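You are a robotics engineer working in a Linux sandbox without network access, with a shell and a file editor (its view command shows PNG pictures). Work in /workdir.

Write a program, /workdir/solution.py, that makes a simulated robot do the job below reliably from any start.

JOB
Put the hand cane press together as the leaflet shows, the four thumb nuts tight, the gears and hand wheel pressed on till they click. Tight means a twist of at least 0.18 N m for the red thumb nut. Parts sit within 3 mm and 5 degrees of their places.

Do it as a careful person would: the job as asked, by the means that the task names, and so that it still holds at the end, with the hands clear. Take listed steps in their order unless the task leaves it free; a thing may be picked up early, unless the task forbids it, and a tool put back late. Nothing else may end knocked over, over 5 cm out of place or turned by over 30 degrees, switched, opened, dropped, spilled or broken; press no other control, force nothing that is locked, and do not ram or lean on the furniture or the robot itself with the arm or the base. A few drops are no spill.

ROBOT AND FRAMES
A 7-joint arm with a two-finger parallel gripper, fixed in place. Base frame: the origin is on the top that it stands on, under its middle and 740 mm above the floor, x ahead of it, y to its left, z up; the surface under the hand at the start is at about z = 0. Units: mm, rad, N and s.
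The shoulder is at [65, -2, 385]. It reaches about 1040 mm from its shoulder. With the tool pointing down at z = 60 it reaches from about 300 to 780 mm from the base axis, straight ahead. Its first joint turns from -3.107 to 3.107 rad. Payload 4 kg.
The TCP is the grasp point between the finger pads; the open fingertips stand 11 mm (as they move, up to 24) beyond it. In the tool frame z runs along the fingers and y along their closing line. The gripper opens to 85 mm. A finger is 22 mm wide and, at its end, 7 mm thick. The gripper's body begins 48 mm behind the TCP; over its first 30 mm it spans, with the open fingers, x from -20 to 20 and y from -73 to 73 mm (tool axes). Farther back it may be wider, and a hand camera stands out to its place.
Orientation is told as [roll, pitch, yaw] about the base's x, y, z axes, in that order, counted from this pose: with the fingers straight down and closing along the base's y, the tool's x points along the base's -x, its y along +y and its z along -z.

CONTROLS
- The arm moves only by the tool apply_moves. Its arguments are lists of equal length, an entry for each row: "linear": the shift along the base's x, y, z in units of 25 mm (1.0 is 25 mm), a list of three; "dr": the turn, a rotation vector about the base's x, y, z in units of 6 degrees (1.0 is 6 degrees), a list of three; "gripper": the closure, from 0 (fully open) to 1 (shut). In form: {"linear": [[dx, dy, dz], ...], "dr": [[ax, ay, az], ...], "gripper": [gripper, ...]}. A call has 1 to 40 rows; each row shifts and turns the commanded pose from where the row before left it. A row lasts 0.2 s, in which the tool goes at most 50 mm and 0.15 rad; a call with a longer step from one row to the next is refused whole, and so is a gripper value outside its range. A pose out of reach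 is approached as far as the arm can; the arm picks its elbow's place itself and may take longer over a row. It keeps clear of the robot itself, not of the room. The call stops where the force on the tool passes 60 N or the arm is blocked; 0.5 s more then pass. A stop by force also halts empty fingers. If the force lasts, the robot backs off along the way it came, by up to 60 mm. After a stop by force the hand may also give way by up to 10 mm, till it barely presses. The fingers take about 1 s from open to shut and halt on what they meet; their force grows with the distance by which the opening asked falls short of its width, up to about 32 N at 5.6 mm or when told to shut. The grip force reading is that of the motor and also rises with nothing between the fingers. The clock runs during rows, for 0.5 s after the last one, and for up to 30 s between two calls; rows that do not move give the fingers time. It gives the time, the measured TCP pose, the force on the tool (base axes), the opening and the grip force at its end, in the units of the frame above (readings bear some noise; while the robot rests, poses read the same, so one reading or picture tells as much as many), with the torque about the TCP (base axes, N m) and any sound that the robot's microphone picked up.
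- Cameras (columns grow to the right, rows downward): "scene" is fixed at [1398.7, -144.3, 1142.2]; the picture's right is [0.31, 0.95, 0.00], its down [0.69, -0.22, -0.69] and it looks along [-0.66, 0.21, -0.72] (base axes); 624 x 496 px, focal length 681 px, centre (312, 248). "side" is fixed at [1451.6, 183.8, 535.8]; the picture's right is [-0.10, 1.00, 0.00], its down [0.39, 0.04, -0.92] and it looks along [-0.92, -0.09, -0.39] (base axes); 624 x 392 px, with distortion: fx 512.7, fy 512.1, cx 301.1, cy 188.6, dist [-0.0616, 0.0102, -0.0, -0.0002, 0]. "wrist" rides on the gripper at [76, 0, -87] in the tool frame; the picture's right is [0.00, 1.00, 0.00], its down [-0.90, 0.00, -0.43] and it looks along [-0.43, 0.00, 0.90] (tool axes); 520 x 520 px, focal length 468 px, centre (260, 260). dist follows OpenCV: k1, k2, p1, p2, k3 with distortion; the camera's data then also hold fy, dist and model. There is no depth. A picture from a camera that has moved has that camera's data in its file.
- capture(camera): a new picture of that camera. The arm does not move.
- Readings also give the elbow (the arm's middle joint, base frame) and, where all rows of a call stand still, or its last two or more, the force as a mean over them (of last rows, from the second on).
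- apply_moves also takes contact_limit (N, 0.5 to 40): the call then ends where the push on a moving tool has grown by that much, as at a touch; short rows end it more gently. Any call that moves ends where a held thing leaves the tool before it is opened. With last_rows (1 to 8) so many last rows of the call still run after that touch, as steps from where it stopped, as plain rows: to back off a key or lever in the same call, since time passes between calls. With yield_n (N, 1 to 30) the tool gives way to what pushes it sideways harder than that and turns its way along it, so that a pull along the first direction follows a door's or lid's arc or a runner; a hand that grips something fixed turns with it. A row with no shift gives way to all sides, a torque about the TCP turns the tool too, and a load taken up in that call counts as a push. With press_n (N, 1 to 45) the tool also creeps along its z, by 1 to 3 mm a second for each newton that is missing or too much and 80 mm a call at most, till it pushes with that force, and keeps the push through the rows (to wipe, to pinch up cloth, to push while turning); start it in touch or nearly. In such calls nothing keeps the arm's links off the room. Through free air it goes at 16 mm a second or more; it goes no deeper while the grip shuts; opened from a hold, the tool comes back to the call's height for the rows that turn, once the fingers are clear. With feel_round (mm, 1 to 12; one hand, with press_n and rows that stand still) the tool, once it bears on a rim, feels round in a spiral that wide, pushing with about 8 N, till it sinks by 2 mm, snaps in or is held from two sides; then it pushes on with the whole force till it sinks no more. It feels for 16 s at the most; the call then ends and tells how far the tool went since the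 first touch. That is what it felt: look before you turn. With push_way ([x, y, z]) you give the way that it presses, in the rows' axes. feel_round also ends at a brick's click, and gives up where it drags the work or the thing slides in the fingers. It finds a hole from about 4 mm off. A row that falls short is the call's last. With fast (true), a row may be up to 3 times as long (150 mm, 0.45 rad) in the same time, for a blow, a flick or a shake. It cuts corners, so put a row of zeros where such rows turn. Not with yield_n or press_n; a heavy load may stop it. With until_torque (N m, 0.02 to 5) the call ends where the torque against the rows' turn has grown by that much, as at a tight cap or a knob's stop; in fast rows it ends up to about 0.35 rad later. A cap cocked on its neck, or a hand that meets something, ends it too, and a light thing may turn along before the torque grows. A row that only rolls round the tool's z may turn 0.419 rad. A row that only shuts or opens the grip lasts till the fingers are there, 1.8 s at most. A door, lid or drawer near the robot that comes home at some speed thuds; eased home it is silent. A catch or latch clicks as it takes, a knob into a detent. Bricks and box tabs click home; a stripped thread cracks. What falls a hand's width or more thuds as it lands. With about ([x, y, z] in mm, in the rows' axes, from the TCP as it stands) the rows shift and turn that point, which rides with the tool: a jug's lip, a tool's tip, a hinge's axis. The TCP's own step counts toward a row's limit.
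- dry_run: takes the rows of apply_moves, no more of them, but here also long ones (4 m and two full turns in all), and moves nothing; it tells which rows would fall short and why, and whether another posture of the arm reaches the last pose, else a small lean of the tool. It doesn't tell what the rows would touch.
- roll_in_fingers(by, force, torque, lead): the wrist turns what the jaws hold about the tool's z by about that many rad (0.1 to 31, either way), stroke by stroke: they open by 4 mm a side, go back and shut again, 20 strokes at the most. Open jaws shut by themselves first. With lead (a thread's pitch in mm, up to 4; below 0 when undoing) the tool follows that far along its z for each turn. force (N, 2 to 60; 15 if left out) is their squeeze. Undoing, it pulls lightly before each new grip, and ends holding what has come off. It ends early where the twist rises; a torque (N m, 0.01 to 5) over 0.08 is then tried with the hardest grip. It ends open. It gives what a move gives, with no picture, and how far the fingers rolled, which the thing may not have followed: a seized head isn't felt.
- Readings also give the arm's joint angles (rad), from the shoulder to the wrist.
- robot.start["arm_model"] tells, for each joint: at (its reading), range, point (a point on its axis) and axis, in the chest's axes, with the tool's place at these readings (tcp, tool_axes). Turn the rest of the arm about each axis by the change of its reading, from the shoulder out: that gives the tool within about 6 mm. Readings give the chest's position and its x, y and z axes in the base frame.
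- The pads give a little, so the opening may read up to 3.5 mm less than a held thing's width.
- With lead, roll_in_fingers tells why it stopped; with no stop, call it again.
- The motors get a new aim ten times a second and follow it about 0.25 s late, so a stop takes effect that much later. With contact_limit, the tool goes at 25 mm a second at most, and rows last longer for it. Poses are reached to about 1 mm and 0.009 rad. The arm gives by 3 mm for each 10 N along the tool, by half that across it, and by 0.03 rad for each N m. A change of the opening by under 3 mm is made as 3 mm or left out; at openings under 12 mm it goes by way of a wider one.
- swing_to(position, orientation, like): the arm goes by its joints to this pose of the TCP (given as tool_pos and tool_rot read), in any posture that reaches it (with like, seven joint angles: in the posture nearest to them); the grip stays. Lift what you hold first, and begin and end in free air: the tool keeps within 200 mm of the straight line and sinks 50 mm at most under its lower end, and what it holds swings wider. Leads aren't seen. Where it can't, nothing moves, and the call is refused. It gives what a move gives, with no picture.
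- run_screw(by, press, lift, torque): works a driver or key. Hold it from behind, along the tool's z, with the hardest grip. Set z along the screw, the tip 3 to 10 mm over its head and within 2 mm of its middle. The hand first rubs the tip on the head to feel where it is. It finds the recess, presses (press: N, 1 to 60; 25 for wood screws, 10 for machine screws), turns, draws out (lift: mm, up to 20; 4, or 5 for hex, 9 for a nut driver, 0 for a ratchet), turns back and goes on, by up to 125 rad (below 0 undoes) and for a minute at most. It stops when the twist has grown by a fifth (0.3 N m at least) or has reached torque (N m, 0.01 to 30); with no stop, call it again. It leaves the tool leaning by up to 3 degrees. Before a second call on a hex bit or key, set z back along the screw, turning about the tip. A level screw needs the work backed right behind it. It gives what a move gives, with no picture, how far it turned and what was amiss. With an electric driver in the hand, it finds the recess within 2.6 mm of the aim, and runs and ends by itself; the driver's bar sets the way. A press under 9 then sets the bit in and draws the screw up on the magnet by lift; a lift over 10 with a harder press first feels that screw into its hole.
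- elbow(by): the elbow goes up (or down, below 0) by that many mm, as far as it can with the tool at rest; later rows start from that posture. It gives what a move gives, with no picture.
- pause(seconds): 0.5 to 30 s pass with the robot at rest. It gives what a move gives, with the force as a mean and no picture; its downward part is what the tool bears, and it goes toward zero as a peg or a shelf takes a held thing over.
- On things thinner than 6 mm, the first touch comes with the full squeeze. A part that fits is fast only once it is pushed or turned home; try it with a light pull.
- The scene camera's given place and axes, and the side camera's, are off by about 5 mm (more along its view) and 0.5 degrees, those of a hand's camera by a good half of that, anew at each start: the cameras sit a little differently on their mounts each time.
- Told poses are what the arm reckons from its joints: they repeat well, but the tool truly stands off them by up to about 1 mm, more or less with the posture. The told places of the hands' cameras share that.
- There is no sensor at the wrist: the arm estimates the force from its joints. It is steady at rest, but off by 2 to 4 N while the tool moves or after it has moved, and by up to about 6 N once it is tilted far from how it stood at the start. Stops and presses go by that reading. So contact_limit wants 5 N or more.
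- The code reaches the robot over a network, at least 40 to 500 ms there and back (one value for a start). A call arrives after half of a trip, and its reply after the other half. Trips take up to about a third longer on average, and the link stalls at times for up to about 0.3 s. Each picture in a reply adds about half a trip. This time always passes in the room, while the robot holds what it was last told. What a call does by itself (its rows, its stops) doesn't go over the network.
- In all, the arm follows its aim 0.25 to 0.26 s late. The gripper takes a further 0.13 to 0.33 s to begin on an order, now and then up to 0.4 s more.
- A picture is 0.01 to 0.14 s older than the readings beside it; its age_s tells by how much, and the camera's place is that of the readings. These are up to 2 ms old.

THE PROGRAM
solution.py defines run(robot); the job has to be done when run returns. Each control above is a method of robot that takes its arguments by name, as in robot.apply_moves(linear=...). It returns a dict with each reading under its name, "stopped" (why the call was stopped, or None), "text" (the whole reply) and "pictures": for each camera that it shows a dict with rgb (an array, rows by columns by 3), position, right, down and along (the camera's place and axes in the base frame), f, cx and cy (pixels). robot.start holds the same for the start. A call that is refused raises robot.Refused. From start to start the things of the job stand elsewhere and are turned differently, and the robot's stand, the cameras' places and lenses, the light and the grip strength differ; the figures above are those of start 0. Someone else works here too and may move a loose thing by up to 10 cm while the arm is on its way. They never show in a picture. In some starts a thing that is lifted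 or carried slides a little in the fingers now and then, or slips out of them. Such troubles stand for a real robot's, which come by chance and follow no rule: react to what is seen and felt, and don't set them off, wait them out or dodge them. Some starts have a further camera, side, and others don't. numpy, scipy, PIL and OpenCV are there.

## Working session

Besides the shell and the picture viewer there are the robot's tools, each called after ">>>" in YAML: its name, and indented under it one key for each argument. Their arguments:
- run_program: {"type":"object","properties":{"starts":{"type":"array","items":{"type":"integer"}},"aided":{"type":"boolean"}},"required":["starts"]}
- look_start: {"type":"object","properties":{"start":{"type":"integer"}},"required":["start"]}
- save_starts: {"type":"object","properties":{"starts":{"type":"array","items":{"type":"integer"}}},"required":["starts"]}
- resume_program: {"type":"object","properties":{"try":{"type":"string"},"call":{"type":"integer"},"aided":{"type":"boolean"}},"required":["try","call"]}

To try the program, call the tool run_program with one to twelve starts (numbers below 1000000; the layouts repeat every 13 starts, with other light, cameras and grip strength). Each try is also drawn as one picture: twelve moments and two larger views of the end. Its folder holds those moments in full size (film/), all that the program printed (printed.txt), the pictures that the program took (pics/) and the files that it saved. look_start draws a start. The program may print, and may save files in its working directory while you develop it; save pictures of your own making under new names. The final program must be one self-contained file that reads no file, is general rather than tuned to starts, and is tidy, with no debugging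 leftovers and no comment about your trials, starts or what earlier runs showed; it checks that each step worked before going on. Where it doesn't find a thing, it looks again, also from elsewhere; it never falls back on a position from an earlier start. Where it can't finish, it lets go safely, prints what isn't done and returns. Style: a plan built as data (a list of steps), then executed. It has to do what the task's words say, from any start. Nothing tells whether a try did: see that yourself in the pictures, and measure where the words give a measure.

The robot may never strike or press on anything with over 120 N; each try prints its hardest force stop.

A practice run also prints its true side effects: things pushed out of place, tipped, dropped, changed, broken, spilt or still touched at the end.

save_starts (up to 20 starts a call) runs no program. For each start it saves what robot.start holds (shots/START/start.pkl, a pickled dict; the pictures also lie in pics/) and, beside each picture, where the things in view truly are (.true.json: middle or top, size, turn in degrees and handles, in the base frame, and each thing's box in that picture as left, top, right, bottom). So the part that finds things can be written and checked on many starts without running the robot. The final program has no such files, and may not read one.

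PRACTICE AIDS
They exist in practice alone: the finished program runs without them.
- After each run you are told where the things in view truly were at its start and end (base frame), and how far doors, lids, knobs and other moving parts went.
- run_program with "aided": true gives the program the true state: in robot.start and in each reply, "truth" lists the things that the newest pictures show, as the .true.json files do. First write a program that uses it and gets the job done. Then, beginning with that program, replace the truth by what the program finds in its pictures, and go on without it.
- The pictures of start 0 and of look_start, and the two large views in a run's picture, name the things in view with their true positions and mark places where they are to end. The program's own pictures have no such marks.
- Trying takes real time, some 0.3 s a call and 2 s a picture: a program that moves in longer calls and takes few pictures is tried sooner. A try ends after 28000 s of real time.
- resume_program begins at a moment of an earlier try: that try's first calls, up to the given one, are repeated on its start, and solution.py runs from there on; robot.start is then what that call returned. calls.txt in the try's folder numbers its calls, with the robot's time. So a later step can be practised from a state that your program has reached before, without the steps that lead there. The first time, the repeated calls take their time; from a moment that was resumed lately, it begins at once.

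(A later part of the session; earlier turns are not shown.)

View /workdir/v/a.png

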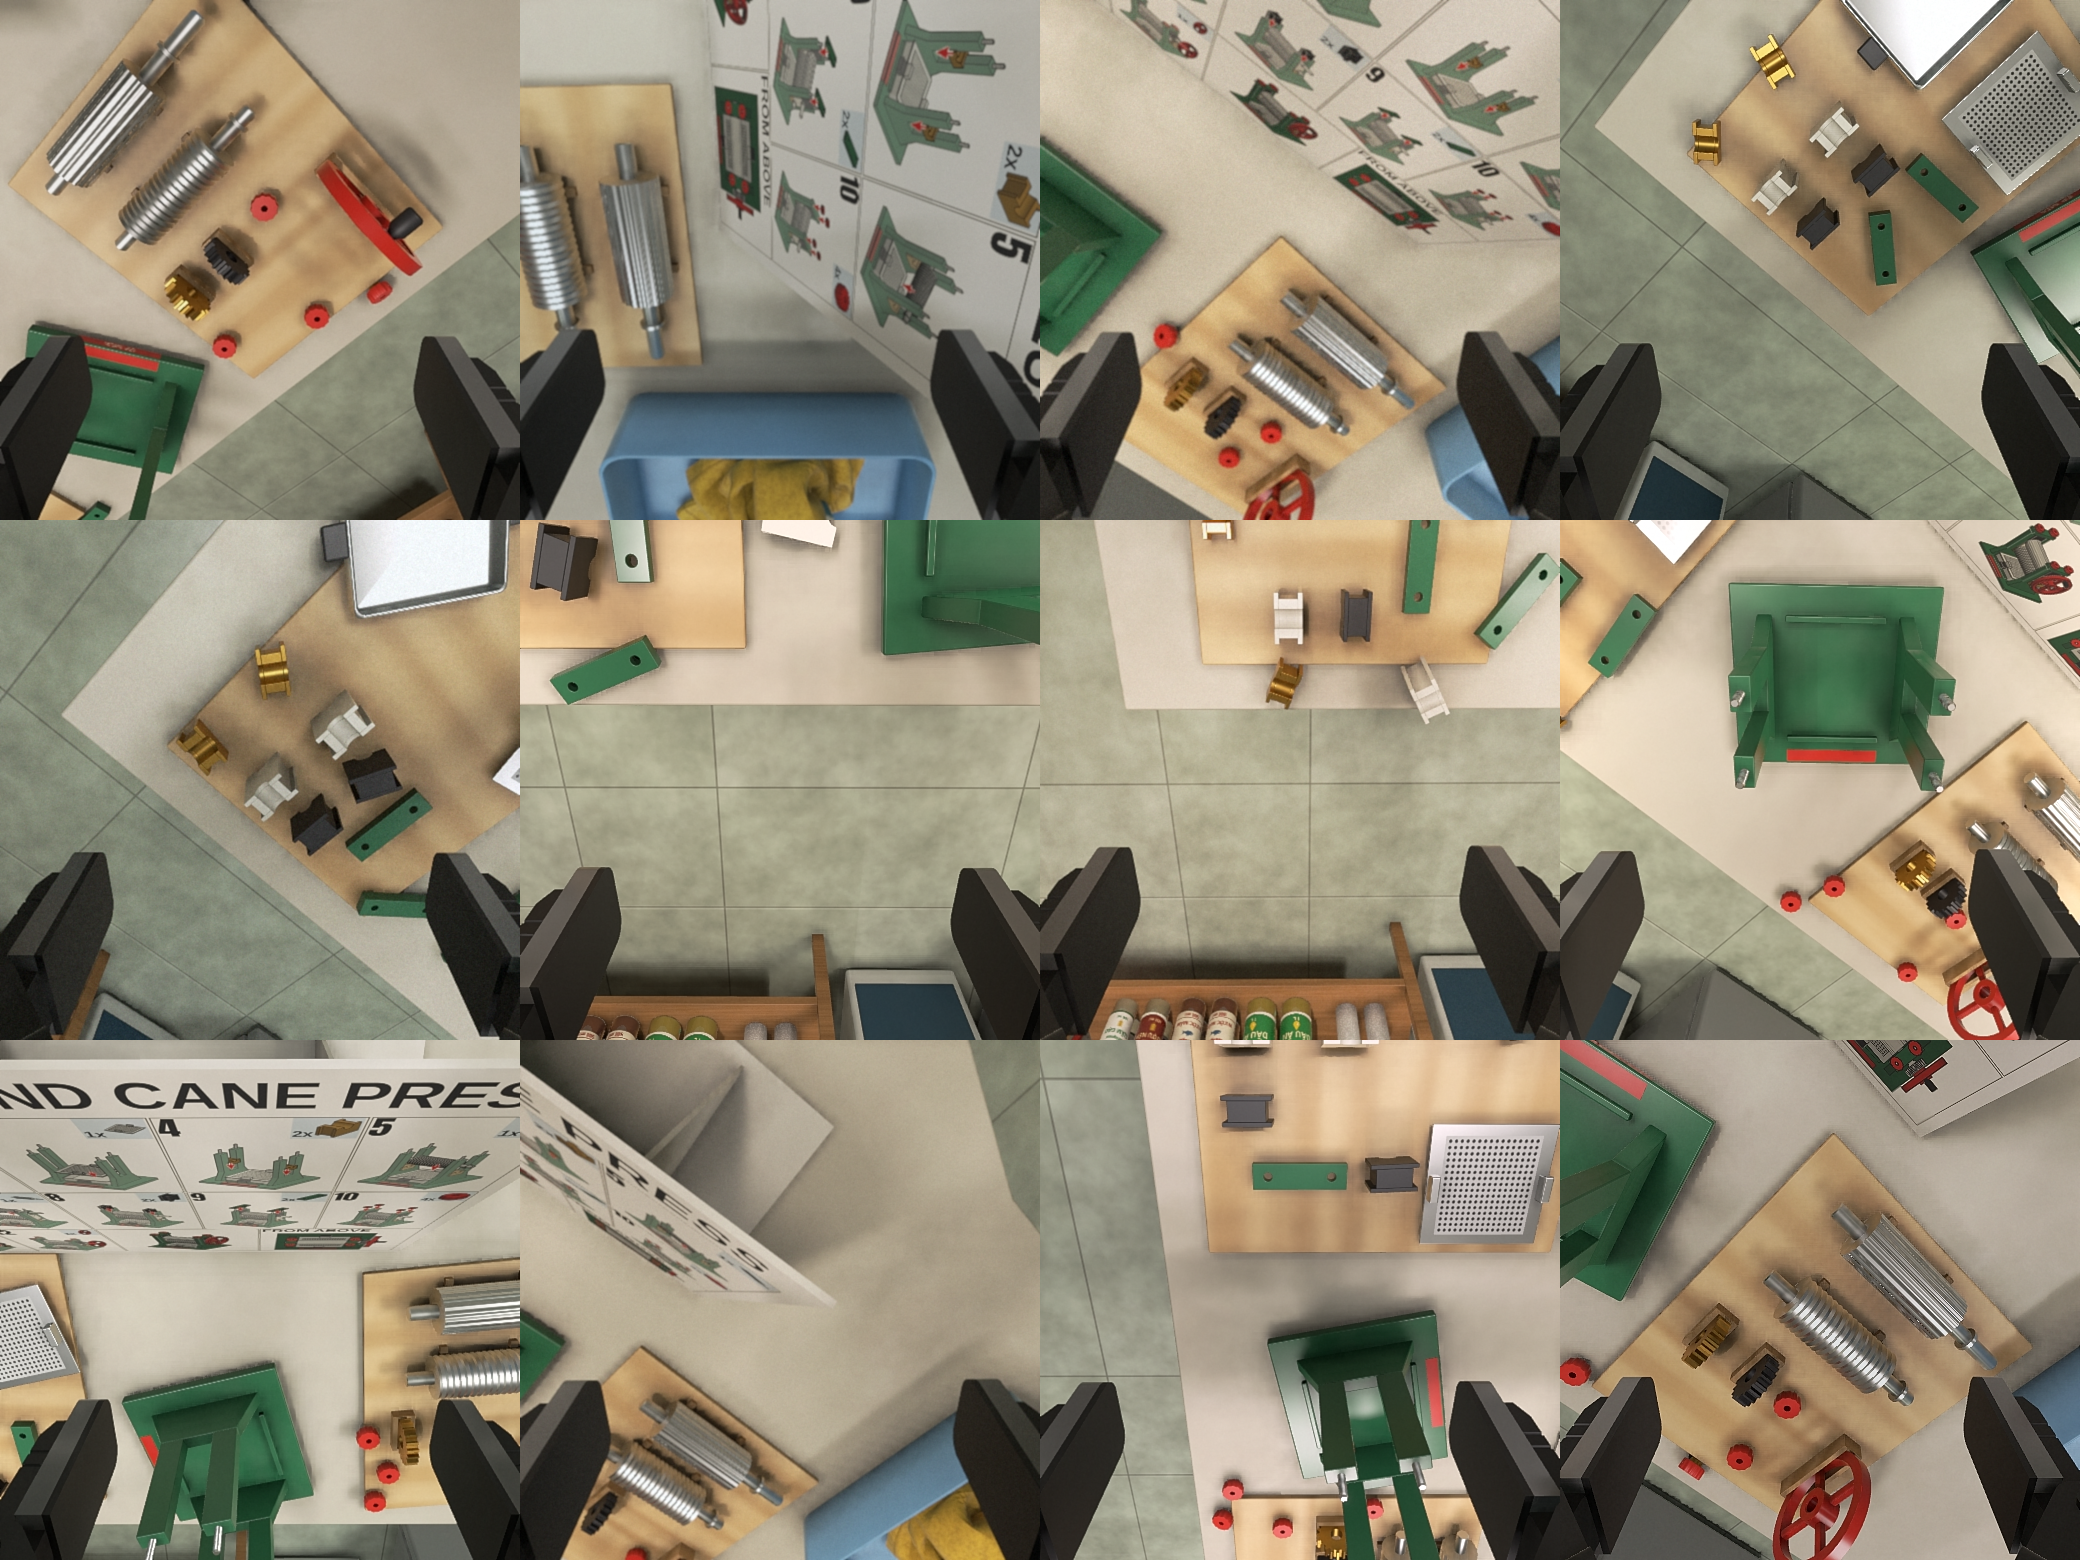

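```bash
cd /workdir; mkdir -p dev; cat > dev/base.py <<'EOF'
import math, pickle, os, sys, time, json
import numpy as np, cv2
from scipy.spatial.transform import Rotation as Rot
R0 = np.diag([-1.0, 1.0, -1.0])
def rpy2R(r): return Rot.from_euler('xyz', r).as_matrix() @ R0
def R2rpy(R): return Rot.from_matrix(R @ R0.T).as_euler('xyz')
def Rz(a): return Rot.from_rotvec([0,0,a]).as_matrix()
def unit(v): v=np.asarray(v,float); return v/np.linalg.norm(v)
CAM_P=np.array([76,0,-87.]); 
CAM_R=np.array([[0,1,0],[-0.902,0,-0.4318],[-0.4318,0,0.902]]).T
class Arm:
    def __init__(s, robot):
        s.r=robot; s.last=robot.start; s.g=0.0; s.n=0
        s.p=np.array(s.last['tool_pos'],float); s.R=rpy2R(s.last['tool_rot'])
    def upd(s,o):
        s.last=o; return o
    def pose(s): return np.array(s.last['tool_pos'],float), rpy2R(s.last['tool_rot'])
    def go(s,p=None,R=None,g=None,step=40,rstep=0.13,**kw):
        p0,R0_=s.pose()
        p=p0 if p is None else np.array(p,float); R=R0_ if R is None else R
        if g is not None: s.g=g
        d=p-p0; rv=Rot.from_matrix(R@R0_.T).as_rotvec()
        n=max(1,int(math.ceil(max(np.linalg.norm(d)/step,np.linalg.norm(rv)/rstep))))
        k=0
        while k<n:
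            m=min(40,n-k); k+=m
            o=s.upd(s.r.apply_moves(linear=[list(d/n/25)]*m,dr=[list(np.degrees(rv)/n/6)]*m,gripper=[s.g]*m,**kw))
            if o['stopped']: print('stopped',o['stopped']); break
        return o
    def swing(s,p,R,**kw):
        return s.upd(s.r.swing_to(position=[float(x) for x in p],orientation=[float(x) for x in R2rpy(R)],**kw))
    def snap(s,name,cam='wrist'):
        o=s.upd(s.r.capture(camera=cam)); pic=o['pictures'][cam]
        cv2.imwrite(f'{name}.png',pic['rgb'][:,:,::-1]); 
        pickle.dump(dict(pic=pic,o={k:v for k,v in o.items() if k!='pictures'}),open(f'{name}.pkl','wb'))
        return pic
def cam_pose(target,dist,az,el,roll=0):
    """tool pose whose camera looks at target from dist, looking toward azimuth az, el below level"""
    al=np.array([math.cos(az)*math.cos(el),math.sin(az)*math.cos(el),-math.sin(el)])
    right=np.array([-math.sin(az),math.cos(az),0.]) * -1
    down=np.cross(al,right)
    C=np.array([right,down,al]).T@Rz(roll)
    R=C@CAM_R.T
    U,_,V=np.linalg.svd(R); R=U@V
    return np.array(target)-al*dist-R@CAM_P,R
EOF
python3 - <<'EOF'
import sys; sys.path.insert(0,'/workdir/dev')
from base import *
print(np.linalg.det(CAM_R))
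p,R=cam_pose([400,0,0],300,0,math.radians(64.4)); print(p,R,R2rpy(R))
p,R=cam_pose([400,0,0],300,0,math.radians(64.4),math.pi); print(p,R,R2rpy(R))
d=pickle.load(open('/workdir/shots/1/start.pkl','rb'))
def ray(p,u,v):
    x=(u-p['cx'])/p['f'];y=(v-p['cy'])/p['f']
    return p['position'],p['right']*x+p['down']*y+p['along']
s=d['pictures']['scene']
for u,v in [(232,250),(366,168)]:
    o,r=ray(s,u,v); print(o-r*o[2]/r[2])
for u,v in [(160,97),(312,42)]:
    o,r=ray(s,u,v); print([ (o+r*(z-o[2])/r[2]).round() for z in (200,230,260,290)])
print(d['pictures']['side'])
EOF
```

```text
1.00005524
[290.51724611   0.         156.79888659] [[ 0.626861    0.          0.77913111]
 [ 0.         -1.          0.        ]
 [ 0.77913111  0.         -0.626861  ]] [0.         0.89327853 3.14159265]
[3.46402986e+02 8.39655277e-15 1.83574847e+02] [[-9.99999946e-01 -1.10460090e-16  3.30051402e-04]
 [-1.10460090e-16  1.00000000e+00  1.82287543e-20]
 [-3.30051402e-04 -1.82287543e-20 -9.99999946e-01]] [-1.82287553e-20 -3.30051408e-04  1.10460096e-16]
[ 228.09390852 -100.31341522    0.        ]
[ 631.79383573 -119.75672194    0.        ]
[array([308., 190., 200.]), array([279., 141., 230.]), array([249.,  92., 260.]), array([220.,  43., 290.])]
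[array([723., 140., 200.]), array([673.,  94., 230.]), array([624.,  47., 260.]), array([574.,   1., 290.])]
{'position': array([1113.9, -720. ,  581.9]), 'right': array([0.4352, 0.9003, 0.    ]), 'down': array([ 0.4728, -0.2286, -0.851 ]), 'along': array([-0.7662,  0.3704, -0.5252]), 'f': 427.7, 'cx': 301.1, 'cy': 188.6, 'fy': 427.1, 'dist': array([-0.0616,  0.0102, -0.    , -0.0002,  0.    ]), 'model': 'radial', 'age_s': 0.03, 'rgb': array([[[ 96,  73,  59],
        [ 95,  71,  57],
        [ 94,  71,  58],
        ...,
        [198, 190, 181],
        [200, 192, 182],
        [205, 197, 188]],

       [[ 97,  74,  61],
        [ 96,  73,  59],
        [ 94,  70,  57],
        ...,
        [194, 186, 176],
        [199, 191, 181],
        [206, 198, 189]],

       [[ 97,  74,  61],
        [ 95,  72,  58],
        [ 92,  69,  56],
        ...,
        [192, 184, 173],
        [200, 192, 181],
        [206, 198, 189]],

       ...,

       [[166, 168, 145],
        [165, 167, 144],
        [164, 166, 143],
        ...,
        [ 20,  25,  17],
        [ 21,  24,  13],
        [ 22,  25,  13]],

       [[166, 168, 145],
        [163, 166, 143],
        [163, 165, 143],
        ...,
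        [ 33,  44,  44],
        [ 19,  26,  21],
        [ 17,  21,  13]],

       [[165, 167, 145],
        [161, 163, 141],
        [161, 163, 141],
        ...,
        [ 65,  82,  90],
        [ 24,  34,  35],
        [  7,  12,   9]]], shape=(392, 624, 3), dtype=uint8)}
```

```bash
cd /workdir; cat > solution.py <<'EOF'
import sys; sys.path.insert(0,'/workdir/dev')
from base import *
def run(robot):
    print(os.getcwd(), os.cpu_count(), sys.version, [x for x in dir(robot) if not x.startswith('_')])
    a=Arm(robot)
    t=time.time()
    a.go([480,-200,380])
    k=0
    for (z,y,el,dist) in [(195,2,40,190),(120,-40,48,190),(45,-84,58,200)]:
        for x in ([560,430,300] if k%2==0 else [300,430,560]):
            p,R=cam_pose([x,y,z],dist,math.pi/2,math.radians(el),math.pi)
            o=a.go(p,R); print(o['text'],list(o['pictures']),time.time()-t)
            a.snap(f'leaf_{k}_{x}'); print(time.time()-t)
        k+=1
EOF
```

```text
(no output)
```

>>> run_program:
  starts: [1]
  aided: true

```text
start 1: the program crashed; ended at 6 s after 3 calls; force stops 0; side effects: none; picture: runs/003_start1/film.png
truly, at the start (base frame, mm): green cane press frame middle [338.0, -288.0, 95.0], turned 112.0 degrees; steel juice pan middle [-60.0, -244.0, 20.0], turned -95.0 degrees; pulp sieve middle [127.0, -220.0, 19.0], turned 0.0 degrees; bronze bearing middle [-45.0, -345.0, 18.0], turned 0.0 degrees; white spacer bearing middle [10.0, -345.0, 31.0], turned 0.0 degrees; black pressure bearing middle [65.0, -345.0, 27.0], turned 0.0 degrees; green yoke middle [118.0, -380.0, 14.0], turned 0.0 degrees; bronze bearing middle [-45.0, -420.0, 18.0], turned 0.0 degrees; white spacer bearing middle [10.0, -420.0, 31.0], turned 0.0 degrees; black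 pressure bearing middle [65.0, -420.0, 27.0], turned 0.0 degrees; green yoke middle [172.0, -380.0, 14.0], turned 0.0 degrees; grooved short roller middle [629.0, -243.0, 30.0], turned 90.0 degrees; fluted long roller middle [638.0, -168.0, 30.0], turned 92.0 degrees; red thumb nut middle [502.0, -401.0, 12.0], turned 61.0 degrees; red thumb nut middle [570.0, -424.0, 16.0], turned -1.0 degrees; red thumb nut middle [697.0, -479.0, 8.0], turned -121.0 degrees
truly, at the end (base frame, mm): green cane press frame middle [338.0, -288.0, 95.0], turned 112.0 degrees; steel juice pan middle [-60.0, -244.0, 20.0], turned -95.0 degrees; pulp sieve middle [127.0, -220.0, 19.0], turned 0.0 degrees; bronze bearing middle [-45.0, -345.0, 18.0], turned 0.0 degrees; white spacer bearing middle [10.0, -345.0, 31.0], turned 0.0 degrees; black pressure bearing middle [65.0, -345.0, 27.0], turned 0.0 degrees; green yoke middle [118.0, -380.0, 14.0], turned 0.0 degrees; bronze bearing middle [-45.0, -420.0, 18.0], turned 0.0 degrees; white spacer bearing middle [10.0, -420.0, 31.0], turned 0.0 degrees; black pressure bearing middle [65.0, -420.0, 27.0], turned 0.0 degrees; green yoke middle [172.0, -380.0, 14.0], turned 0.0 degrees; grooved short roller middle [629.0, -243.0, 30.0], turned 90.0 degrees; fluted long roller middle [638.0, -168.0, 30.0], turned 92.0 degrees; red thumb nut middle [502.0, -401.0, 12.0], turned 61.0 degrees; red thumb nut middle [570.0, -424.0, 16.0], turned -1.0 degrees; red thumb nut middle [697.0, -479.0, 8.0], turned -121.0 degrees
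/workdir/runs/003_start1 2 3.13.15 (main, Aug  5 2026, 12:25:43) [GCC 15.3.0] ['Refused', 'start']
clock: 5.3
tool_pos: [560.6, -39.0, 270.0]
tool_rot: [0.002, -0.429, 1.574]
ft_force: [-2.1, -0.3, -0.4]
ft_torque: [0.2, -0.29, -0.08]
finger_gap: 85.3
finger_force: 0.1
joint angles: [-0.106, 0.682, 0.374, 1.463, -0.648, 1.3, -0.88]
elbow: [325.1, -34.0, 709.8]
joints allow a turn about the tool's z of: [2.443, -5.236]
chest position: [0.1, -0.1, 384.9]
chest axes: [[1.0, 0.0, 0.0], [0.0, 1.0, 0.0], [0.0, 0.0, 1.0]] [] 3.4996819496154785
4.955530405044556
Traceback (most recent call last):
  File "solution.py", line 12, in run
    o=a.go(p,R); print(o['text'],list(o['pictures']),time.time()-t)
  File "/workdir/dev/base.py", line 19, in go
    p0,R0_=s.pose()
           ~~~~~~^^
  File "/workdir/dev/base.py", line 17, in pose
    def pose(s): return np.array(s.last['tool_pos'],float), rpy2R(s.last['tool_rot'])
                                 ~~~~~~^^^^^^^^^^^^
KeyError: 'tool_pos'
```

```bash
cd /workdir; python3 - <<'EOF'
import pickle
d=pickle.load(open('runs/003_start1/leaf_0_560.pkl','rb')); print(d['o']); print({k:v for k,v in d['pic'].items() if k!='rgb'})
EOF
ls -R runs/003_start1; cat runs/003_start1/calls.txt | cut -c1-200
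python3 - <<'EOF'
s=open('/workdir/dev/base.py').read()
s=s.replace("o=s.upd(s.r.capture(camera=cam)); pic","o=s.r.capture(camera=cam); pic").replace("o={k:v for k,v in o.items() if k!='pictures'})","o={k:v for k,v in s.last.items() if k!='pictures'},c={k:v for k,v in o.items() if k!='pictures'})")
open('/workdir/dev/base.py','w').write(s)
EOF
```

```text
{'stopped': None, 'text': 'taken', 'taken': '', 'truth': [{'name': 'green cane press frame', 'centre': [338.0, -288.0, 95.0], 'size': [190.0, 170.0, 190.0], 'yaw': 112.0, 'tilt': 0, 'foot_top_z': [0.0, 190.0]}, {'name': 'steel juice pan', 'centre': [-60.0, -244.0, 20.0], 'size': [102.0, 136.0, 24.0], 'yaw': -95.0, 'tilt': 0, 'foot_top_z': [8.0, 32.0]}, {'name': 'pulp sieve', 'centre': [127.0, -220.0, 19.0], 'size': [102.0, 104.0, 21.0], 'yaw': 0.0, 'tilt': 0, 'foot_top_z': [8.0, 29.0]}, {'name': 'bronze bearing', 'centre': [-45.0, -345.0, 18.0], 'size': [22.0, 38.0, 20.0], 'yaw': 0.0, 'tilt': 0, 'foot_top_z': [8.0, 28.0]}, {'name': 'white spacer bearing', 'centre': [10.0, -345.0, 31.0], 'size': [22.0, 38.0, 46.0], 'yaw': 0.0, 'tilt': 0, 'foot_top_z': [8.0, 54.0]}, {'name': 'black pressure bearing', 'centre': [65.0, -345.0, 27.0], 'size': [22.0, 38.0, 37.0], 'yaw': 0.0, 'tilt': 0, 'foot_top_z': [8.0, 45.0]}, {'name': 'green yoke', 'centre': [118.0, -380.0, 14.0], 'size': [22.0, 80.0, 11.0], 'yaw': 0.0, 'tilt': 0, 'foot_top_z': [8.0, 19.0]}, {'name': 'bronze bearing', 'centre': [-45.0, -420.0, 18.0], 'size': [22.0, 38.0, 20.0], 'yaw': 0.0, 'tilt': 0, 'foot_top_z': [8.0, 28.0]}, {'name': 'white spacer bearing', 'centre': [10.0, -420.0, 31.0], 'size': [22.0, 38.0, 46.0], 'yaw': 0.0, 'tilt': 0, 'foot_top_z': [8.0, 54.0]}, {'name': 'black pressure bearing', 'centre': [65.0, -420.0, 27.0], 'size': [22.0, 38.0, 37.0], 'yaw': 0.0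, 'tilt': 0, 'foot_top_z': [8.0, 45.0]}, {'name': 'green yoke', 'centre': [172.0, -380.0, 14.0], 'size': [22.0, 80.0, 11.0], 'yaw': 0.0, 'tilt': 0, 'foot_top_z': [8.0, 19.0]}, {'name': 'grooved short roller', 'centre': [629.0, -243.0, 30.0], 'size': [44.0, 44.0, 172.0], 'yaw': 90.0, 'tilt': 90, 'foot_top_z': [8.0, 52.0]}, {'name': 'fluted long roller', 'centre': [638.0, -168.0, 30.0], 'size': [44.0, 44.0, 193.0], 'yaw': 92.0, 'tilt': 90, 'foot_top_z': [8.0, 52.0]}, {'name': 'red thumb nut', 'centre': [502.0, -401.0, 12.0], 'size': [26.0, 26.0, 15.0], 'yaw': 61.0, 'tilt': 49, 'foot_top_z': [-7.0, 30.0]}, {'name': 'red thumb nut', 'centre': [570.0, -424.0, 16.0], 'size': [26.0, 26.0, 15.0], 'yaw': -1.0, 'tilt': 0, 'foot_top_z': [8.0, 23.0]}, {'name': 'red thumb nut', 'centre': [697.0, -479.0, 8.0], 'size': [26.0, 26.0, 15.0], 'yaw': -121.0, 'tilt': 0, 'foot_top_z': [0.0, 15.0]}]}
{'position': array([ 560.4, -144.2,  315.9]), 'right': array([-1.    , -0.0013,  0.0013]), 'down': array([2.000e-04, 6.396e-01, 7.688e-01]), 'along': array([-0.0018,  0.7688, -0.6396]), 'f': 467.8, 'cx': 260.0, 'cy': 260.0, 'age_s': 0.026}
runs/003_start1:
calls.txt
film
film.png
leaf_0_560.pkl
leaf_0_560.png
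pics
printed.txt
solution.py

runs/003_start1/film:
00_0s.png
01_0s.png
02_0s.png
03_5s.png
04_5s.png
05_5s.png
06_5s.png
07_5s.png
08_5s.png
09_6s.png
10_6s.png
11_6s.png

runs/003_start1/pics:
000_scene.json
000_scene.png
000_side.json
000_side.png
000_wrist.json
000_wrist.png
004_wrist.json
004_wrist.png
1 1.9 s apply_moves
2 5.3 s apply_moves
3 5.6 s capture
```

>>> run_program:
  starts: [1]
  aided: true

```text
start 1: the program ran to its end; ended at 22 s after 19 calls; force stops 0; side effects: none; picture: runs/004_start1/film.png
truly, at the start (base frame, mm): green cane press frame middle [338.0, -288.0, 95.0], turned 112.0 degrees; steel juice pan middle [-60.0, -244.0, 20.0], turned -95.0 degrees; pulp sieve middle [127.0, -220.0, 19.0], turned 0.0 degrees; bronze bearing middle [-45.0, -345.0, 18.0], turned 0.0 degrees; white spacer bearing middle [10.0, -345.0, 31.0], turned 0.0 degrees; black pressure bearing middle [65.0, -345.0, 27.0], turned 0.0 degrees; green yoke middle [118.0, -380.0, 14.0], turned 0.0 degrees; bronze bearing middle [-45.0, -420.0, 18.0], turned 0.0 degrees; white spacer bearing middle [10.0, -420.0, 31.0], turned 0.0 degrees; black pressure bearing middle [65.0, -420.0, 27.0], turned 0.0 degrees; green yoke middle [172.0, -380.0, 14.0], turned 0.0 degrees; grooved short roller middle [629.0, -243.0, 30.0], turned 90.0 degrees; fluted long roller middle [638.0, -168.0, 30.0], turned 92.0 degrees; red thumb nut middle [502.0, -401.0, 12.0], turned 61.0 degrees; red thumb nut middle [570.0, -424.0, 16.0], turned -1.0 degrees; red thumb nut middle [697.0, -479.0, 8.0], turned -121.0 degrees
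truly, at the end (base frame, mm): green cane press frame middle [338.0, -288.0, 95.0], turned 112.0 degrees; steel juice pan middle [-60.0, -244.0, 20.0], turned -95.0 degrees; pulp sieve middle [127.0, -220.0, 19.0], turned 0.0 degrees; bronze bearing middle [-45.0, -345.0, 18.0], turned 0.0 degrees; white spacer bearing middle [10.0, -345.0, 31.0], turned 0.0 degrees; black pressure bearing middle [65.0, -345.0, 27.0], turned 0.0 degrees; green yoke middle [118.0, -380.0, 14.0], turned 0.0 degrees; bronze bearing middle [-45.0, -420.0, 18.0], turned 0.0 degrees; white spacer bearing middle [10.0, -420.0, 31.0], turned 0.0 degrees; black pressure bearing middle [65.0, -420.0, 27.0], turned 0.0 degrees; green yoke middle [172.0, -380.0, 14.0], turned 0.0 degrees; grooved short roller middle [629.0, -243.0, 30.0], turned 90.0 degrees; fluted long roller middle [638.0, -168.0, 30.0], turned 92.0 degrees; red thumb nut middle [502.0, -401.0, 12.0], turned 61.0 degrees; red thumb nut middle [570.0, -424.0, 16.0], turned -1.0 degrees; red thumb nut middle [697.0, -479.0, 8.0], turned -121.0 degrees
the tool's z of: [3.665, -5.934]
chest position: [0.1, -0.1, 384.9]
chest axes: [[1.0, 0.0, 0.0], [0.0, 1.0, 0.0], [0.0, 0.0, 1.0]] [] 9.403871059417725
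10.501745700836182
clock: 13.5
tool_pos: [431.4, -68.6, 199.2]
tool_rot: [-0.002, -0.286, 1.576]
ft_force: [-0.6, 0.4, -0.7]
ft_torque: [0.1, -0.46, -0.22]
finger_gap: 85.3
finger_force: 0.1
joint angles: [-0.105, 0.553, 0.417, 1.976, -0.616, 0.895, -0.635]
elbow: [281.0, -29.0, 741.9]
joints allow a turn about the tool's z of: [2.967, -5.411]
chest position: [0.1, -0.1, 384.9]
chest axes: [[1.0, 0.0, 0.0], [0.0, 1.0, 0.0], [0.0, 0.0, 1.0]] [] 11.70160436630249
12.267685890197754
clock: 15.6
tool_pos: [559.5, -70.4, 199.3]
tool_rot: [0.002, -0.285, 1.567]
ft_force: [-0.5, 0.8, 0.4]
ft_torque: [-0.21, -0.16, -0.06]
finger_gap: 85.3
finger_force: 0.0
joint angles: [-0.065, 0.757, 0.408, 1.541, -0.616, 1.093, -0.841]
elbow: [350.1, -24.9, 688.9]
joints allow a turn about the tool's z of: [2.443, -5.236]
chest position: [0.1, -0.1, 384.9]
chest axes: [[1.0, 0.0, 0.0], [0.0, 1.0, 0.0], [0.0, 0.0, 1.0]] [] 13.388479232788086
14.172104597091675
clock: 17.3
tool_pos: [559.5, -104.4, 136.1]
tool_rot: [0.003, -0.117, 1.569]
ft_force: [0.7, -0.4, -0.8]
ft_torque: [0.08, 0.12, 0.05]
finger_gap: 85.3
finger_force: 0.1
joint angles: [-0.009, 0.845, 0.449, 1.592, -0.581, 0.888, -0.845]
elbow: [377.1, -8.9, 661.9]
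joints allow a turn about the tool's z of: [2.618, -5.236]
chest position: [0.1, -0.1, 384.9]
chest axes: [[1.0, 0.0, 0.0], [0.0, 1.0, 0.0], [0.0, 0.0, 1.0]] [] 15.110513925552368
16.16055417060852
clock: 19.4
tool_pos: [430.5, -105.7, 137.6]
tool_rot: [-0.007, -0.107, 1.567]
ft_force: [-1.1, 0.0, 0.8]
ft_torque: [0.06, -0.04, -0.08]
finger_gap: 85.3
finger_force: 0.1
joint angles: [-0.079, 0.654, 0.401, 2.042, -0.621, 0.614, -0.63]
elbow: [316.9, -25.9, 716.9]
joints allow a turn about the tool's z of: [2.967, -5.411]
chest position: [0.1, -0.1, 384.9]
chest axes: [[1.0, 0.0, 0.0], [0.0, 1.0, 0.0], [0.0, 0.0, 1.0]] [] 17.371994018554688
18.17059588432312
clock: 21.5
tool_pos: [299.3, -104.9, 136.3]
tool_rot: [-0.002, -0.113, 1.578]
ft_force: [0.0, 0.2, 0.1]
ft_torque: [-0.08, 0.09, -0.16]
finger_gap: 85.3
finger_force: 0.0
joint angles: [-0.321, 0.524, 0.279, 2.412, -0.705, 0.367, -0.316]
elbow: [259.1, -71.9, 747.9]
joints allow a turn about the tool's z of: [3.316, -5.411]
chest position: [0.1, -0.1, 384.9]
chest axes: [[1.0, 0.0, 0.0], [0.0, 1.0, 0.0], [0.0, 0.0, 1.0]] [] 19.4206280708313
20.124082565307617
```

```bash
cd /workdir; cat > dev/mont.py <<'EOF'
import sys,cv2,numpy as np
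def mont(files,cols,out,scale=1,rot=False,crop=None,label=True):
    ims=[]
    for f in files:
        i=cv2.imread(f)
        if crop: i=i[crop[1]:crop[3],crop[0]:crop[2]]
        if rot: i=i[::-1,::-1]
        i=cv2.resize(i,None,fx=scale,fy=scale,interpolation=cv2.INTER_CUBIC if scale>1 else cv2.INTER_AREA)
        if label: cv2.putText(i,f.split('/')[-1][:-4],(3,12),0,0.45,(0,255,255),1)
        ims.append(i)
    h=max(i.shape[0] for i in ims); w=max(i.shape[1] for i in ims)
    rows=(len(ims)+cols-1)//cols
    o=np.zeros((rows*h,cols*w,3),np.uint8)
    for k,i in enumerate(ims): o[k//cols*h:k//cols*h+i.shape[0],k%cols*w:k%cols*w+i.shape[1]]=i
    cv2.imwrite(out,o)
if __name__=='__main__':
    import argparse
    p=argparse.ArgumentParser(); p.add_argument('f',nargs='+'); p.add_argument('-c',type=int,default=3); p.add_argument('-s',type=float,default=1); p.add_argument('-r',action='store_true'); p.add_argument('-o',default='/workdir/v/a.png'); p.add_argument('--crop')
    a=p.parse_args(); mont(a.f,a.c,a.o,a.s,a.r,[int(x) for x in a.crop.split(',')] if a.crop else None)
EOF
r=runs/004_start1; python3 dev/mont.py -r -s 1.3 $r/leaf_0_{300,430,560}.png $r/leaf_1_{300,430,560}.png $r/leaf_2_{300,430,560}.png
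```

```text
(no output)
```

View /workdir/v/a.png

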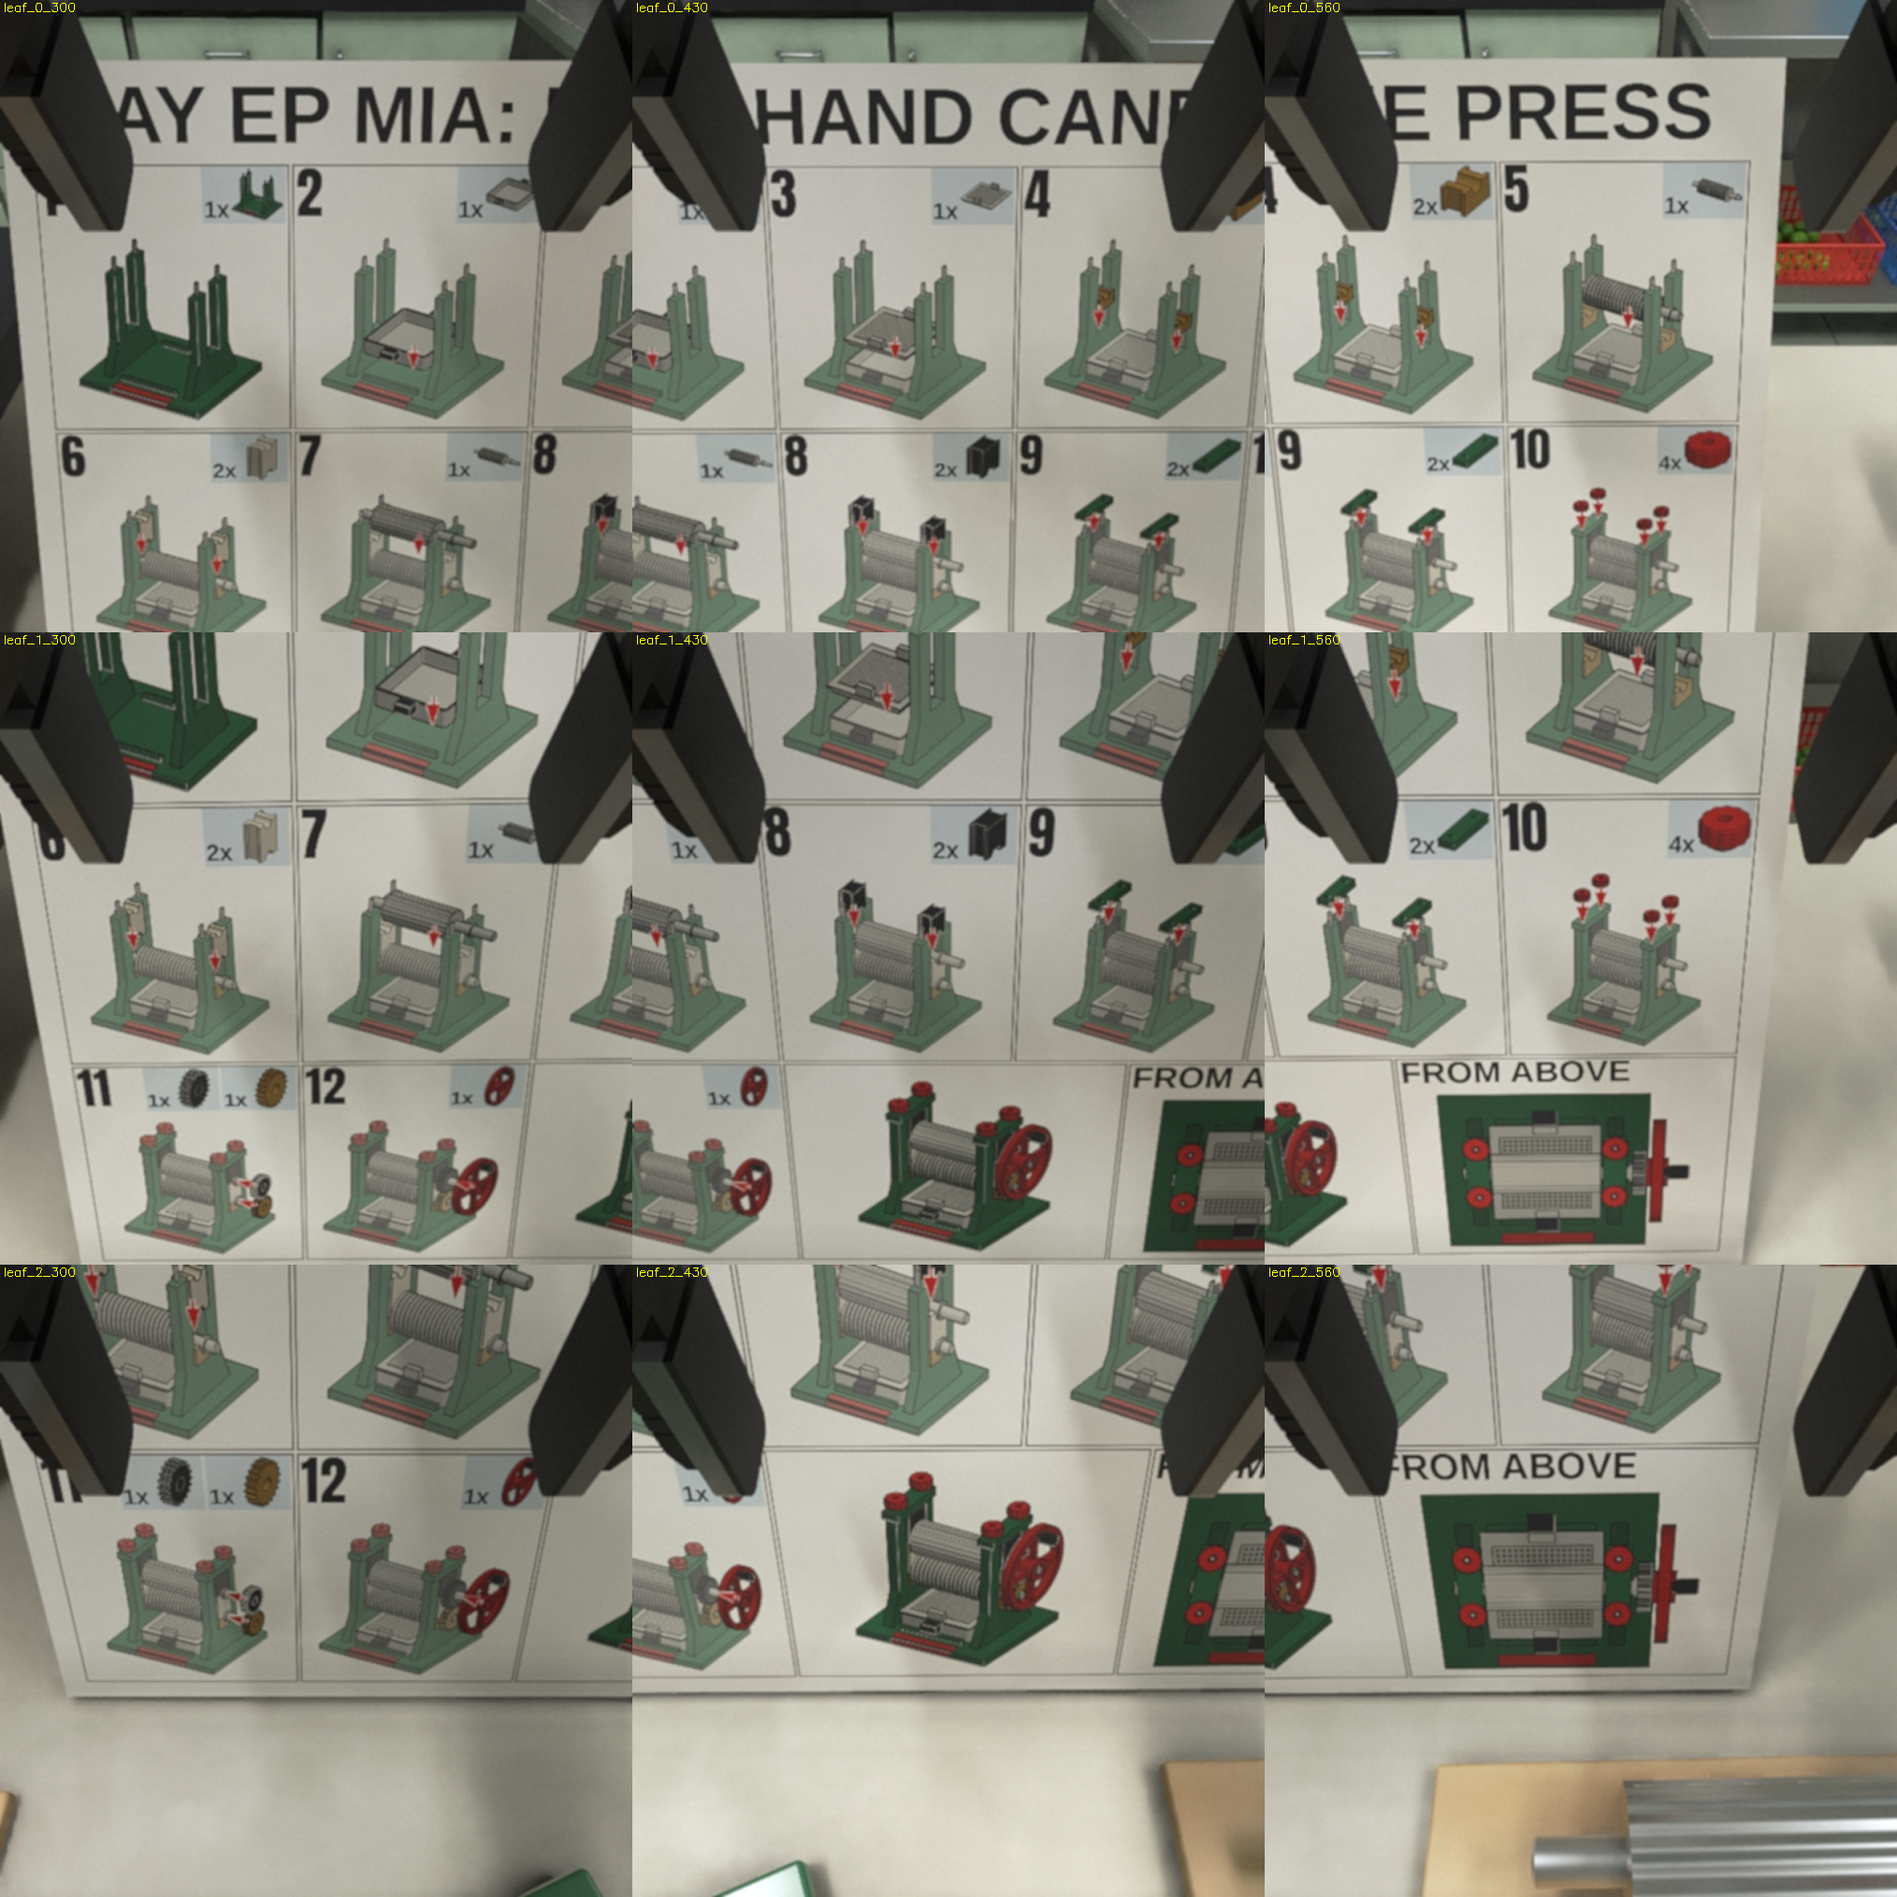

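```bash
cd /workdir; cat >> dev/base.py <<'EOF'
def orbit(a,views,safe=340):
    for name,t,dist,az,el in views:
        p,R=cam_pose(t,dist,math.radians(az),math.radians(el),math.pi)
        try:
            q,_=a.pose()
            if q[2]<safe: a.go([q[0],q[1],safe])
            a.swing([p[0],p[1],max(safe,p[2])],R)
            o=a.go(p,R)
            e=np.linalg.norm(a.pose()[0]-p)
            if e>5: print(name,az,el,'short',round(e))
            a.snap(f'{name}_{az}_{el}')
        except a.r.Refused as e: print(name,az,el,'refused',str(e)[:200])
EOF
cat > solution.py <<'EOF'
import sys; sys.path.insert(0,'/workdir/dev')
from base import *
def run(robot):
    a=Arm(robot)
    V=[]
    V+=[('bro',[5,-470,18],150,az,el) for az,el in [(0,20),(90,20),(45,40),(90,88),(0,60)]]
    V+=[('whi',[60,-470,31],160,az,el) for az,el in [(90,15),(45,35),(90,88),(0,45),(135,35)]]
    V+=[('bla',[115,-470,27],160,az,el) for az,el in [(90,15),(135,30),(90,88),(180,30)]]
    V+=[('yok',[168,-430,14],160,az,el) for az,el in [(90,35),(135,30),(90,88)]]
    V+=[('pan',[-1,-276,20],210,az,el) for az,el in [(90,35),(0,25),(45,45),(90,75)]]
    V+=[('sie',[177,-270,20],200,az,el) for az,el in [(90,35),(45,40),(90,75)]]
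    V+=[('fra',[410,-361,90],320,az,el) for az,el in [(11,30),(101,15),(56,35),(101,45),(101,88),(11,88),(146,35)]]
    V+=[('top',[336,-375,170],170,az,el) for az,el in [(11,15),(101,15),(56,40),(101,88)]]
    orbit(a,V)
EOF
```

```text
(no output)
```

>>> run_program:
  starts: [10]

```text
start 10: the program ran to its end; ended at 204 s after 120 calls; force stops 0; side effects: none; picture: runs/005_start10/film.png
truly, at the start (base frame, mm): green cane press frame middle [410.0, -361.0, 95.0], turned -169.0 degrees; steel juice pan middle [-1.0, -276.0, 20.0], turned -79.0 degrees; pulp sieve middle [177.0, -270.0, 19.0], turned 0.0 degrees; bronze bearing middle [5.0, -395.0, 18.0], turned 0.0 degrees; white spacer bearing middle [60.0, -395.0, 31.0], turned 0.0 degrees; black pressure bearing middle [164.0, -355.0, 27.0], turned -178.0 degrees; green yoke middle [168.0, -430.0, 14.0], turned 0.0 degrees; bronze bearing middle [5.0, -470.0, 18.0], turned 0.0 degrees; white spacer bearing middle [60.0, -470.0, 31.0], turned 0.0 degrees; black pressure bearing middle [115.0, -470.0, 27.0], turned 0.0 degrees; green yoke middle [18.0, -528.0, 11.0], turned 110.0 degrees; grooved short roller middle [683.0, -305.0, 30.0], turned 89.0 degrees; fluted long roller middle [693.0, -230.0, 30.0], turned 91.0 degrees; red thumb nut middle [566.0, -341.0, 16.0], turned 89.0 degrees; red thumb nut middle [542.0, -511.0, 8.0], turned -97.0 degrees; red thumb nut middle [593.0, -526.0, 9.0], turned -16.0 degrees
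truly, at the end (base frame, mm): green cane press frame middle [410.0, -361.0, 95.0], turned -169.0 degrees; steel juice pan middle [-1.0, -276.0, 20.0], turned -79.0 degrees; pulp sieve middle [177.0, -270.0, 19.0], turned 0.0 degrees; bronze bearing middle [5.0, -395.0, 18.0], turned 0.0 degrees; white spacer bearing middle [60.0, -395.0, 31.0], turned 0.0 degrees; black pressure bearing middle [164.0, -355.0, 27.0], turned -178.0 degrees; green yoke middle [168.0, -430.0, 14.0], turned 0.0 degrees; bronze bearing middle [21.0, -444.0, 18.0], turned -6.0 degrees; white spacer bearing middle [59.0, -471.0, 31.0], turned 1.0 degrees; black pressure bearing middle [115.0, -470.0, 27.0], turned 0.0 degrees; green yoke middle [18.0, -528.0, 11.0], turned 110.0 degrees; grooved short roller middle [683.0, -305.0, 30.0], turned 89.0 degrees; fluted long roller middle [693.0, -230.0, 30.0], turned 91.0 degrees; red thumb nut middle [566.0, -341.0, 16.0], turned 89.0 degrees; red thumb nut middle [542.0, -511.0, 8.0], turned -97.0 degrees; red thumb nut middle [593.0, -526.0, 9.0], turned -16.0 degrees
bro 90 20 refused it found no way there; nothing moved
whi 90 15 refused it found no way there; nothing moved
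bla 90 15 refused it found no way there; nothing moved
pan 90 75 short 52
fra 101 15 refused it found no way there; nothing moved
fra 101 45 refused it found no way there; nothing moved
fra 146 35 refused it found no way there; nothing moved
top 101 15 refused it found no way there; nothing moved
```

```bash
cd /workdir; r=runs/005_start10; python3 dev/mont.py -r -c 5 --crop 100,90,420,430 -s 1.2 $r/bro_*.png $r/whi_*.png $r/bla_*.png $r/yok_*.png; python3 dev/mont.py -r -c 4 -s 0.95 -o v/b.png $r/pan_*.png $r/sie_*.png $r/fra_*.png $r/top_*.png
```

```text
(no output)
```

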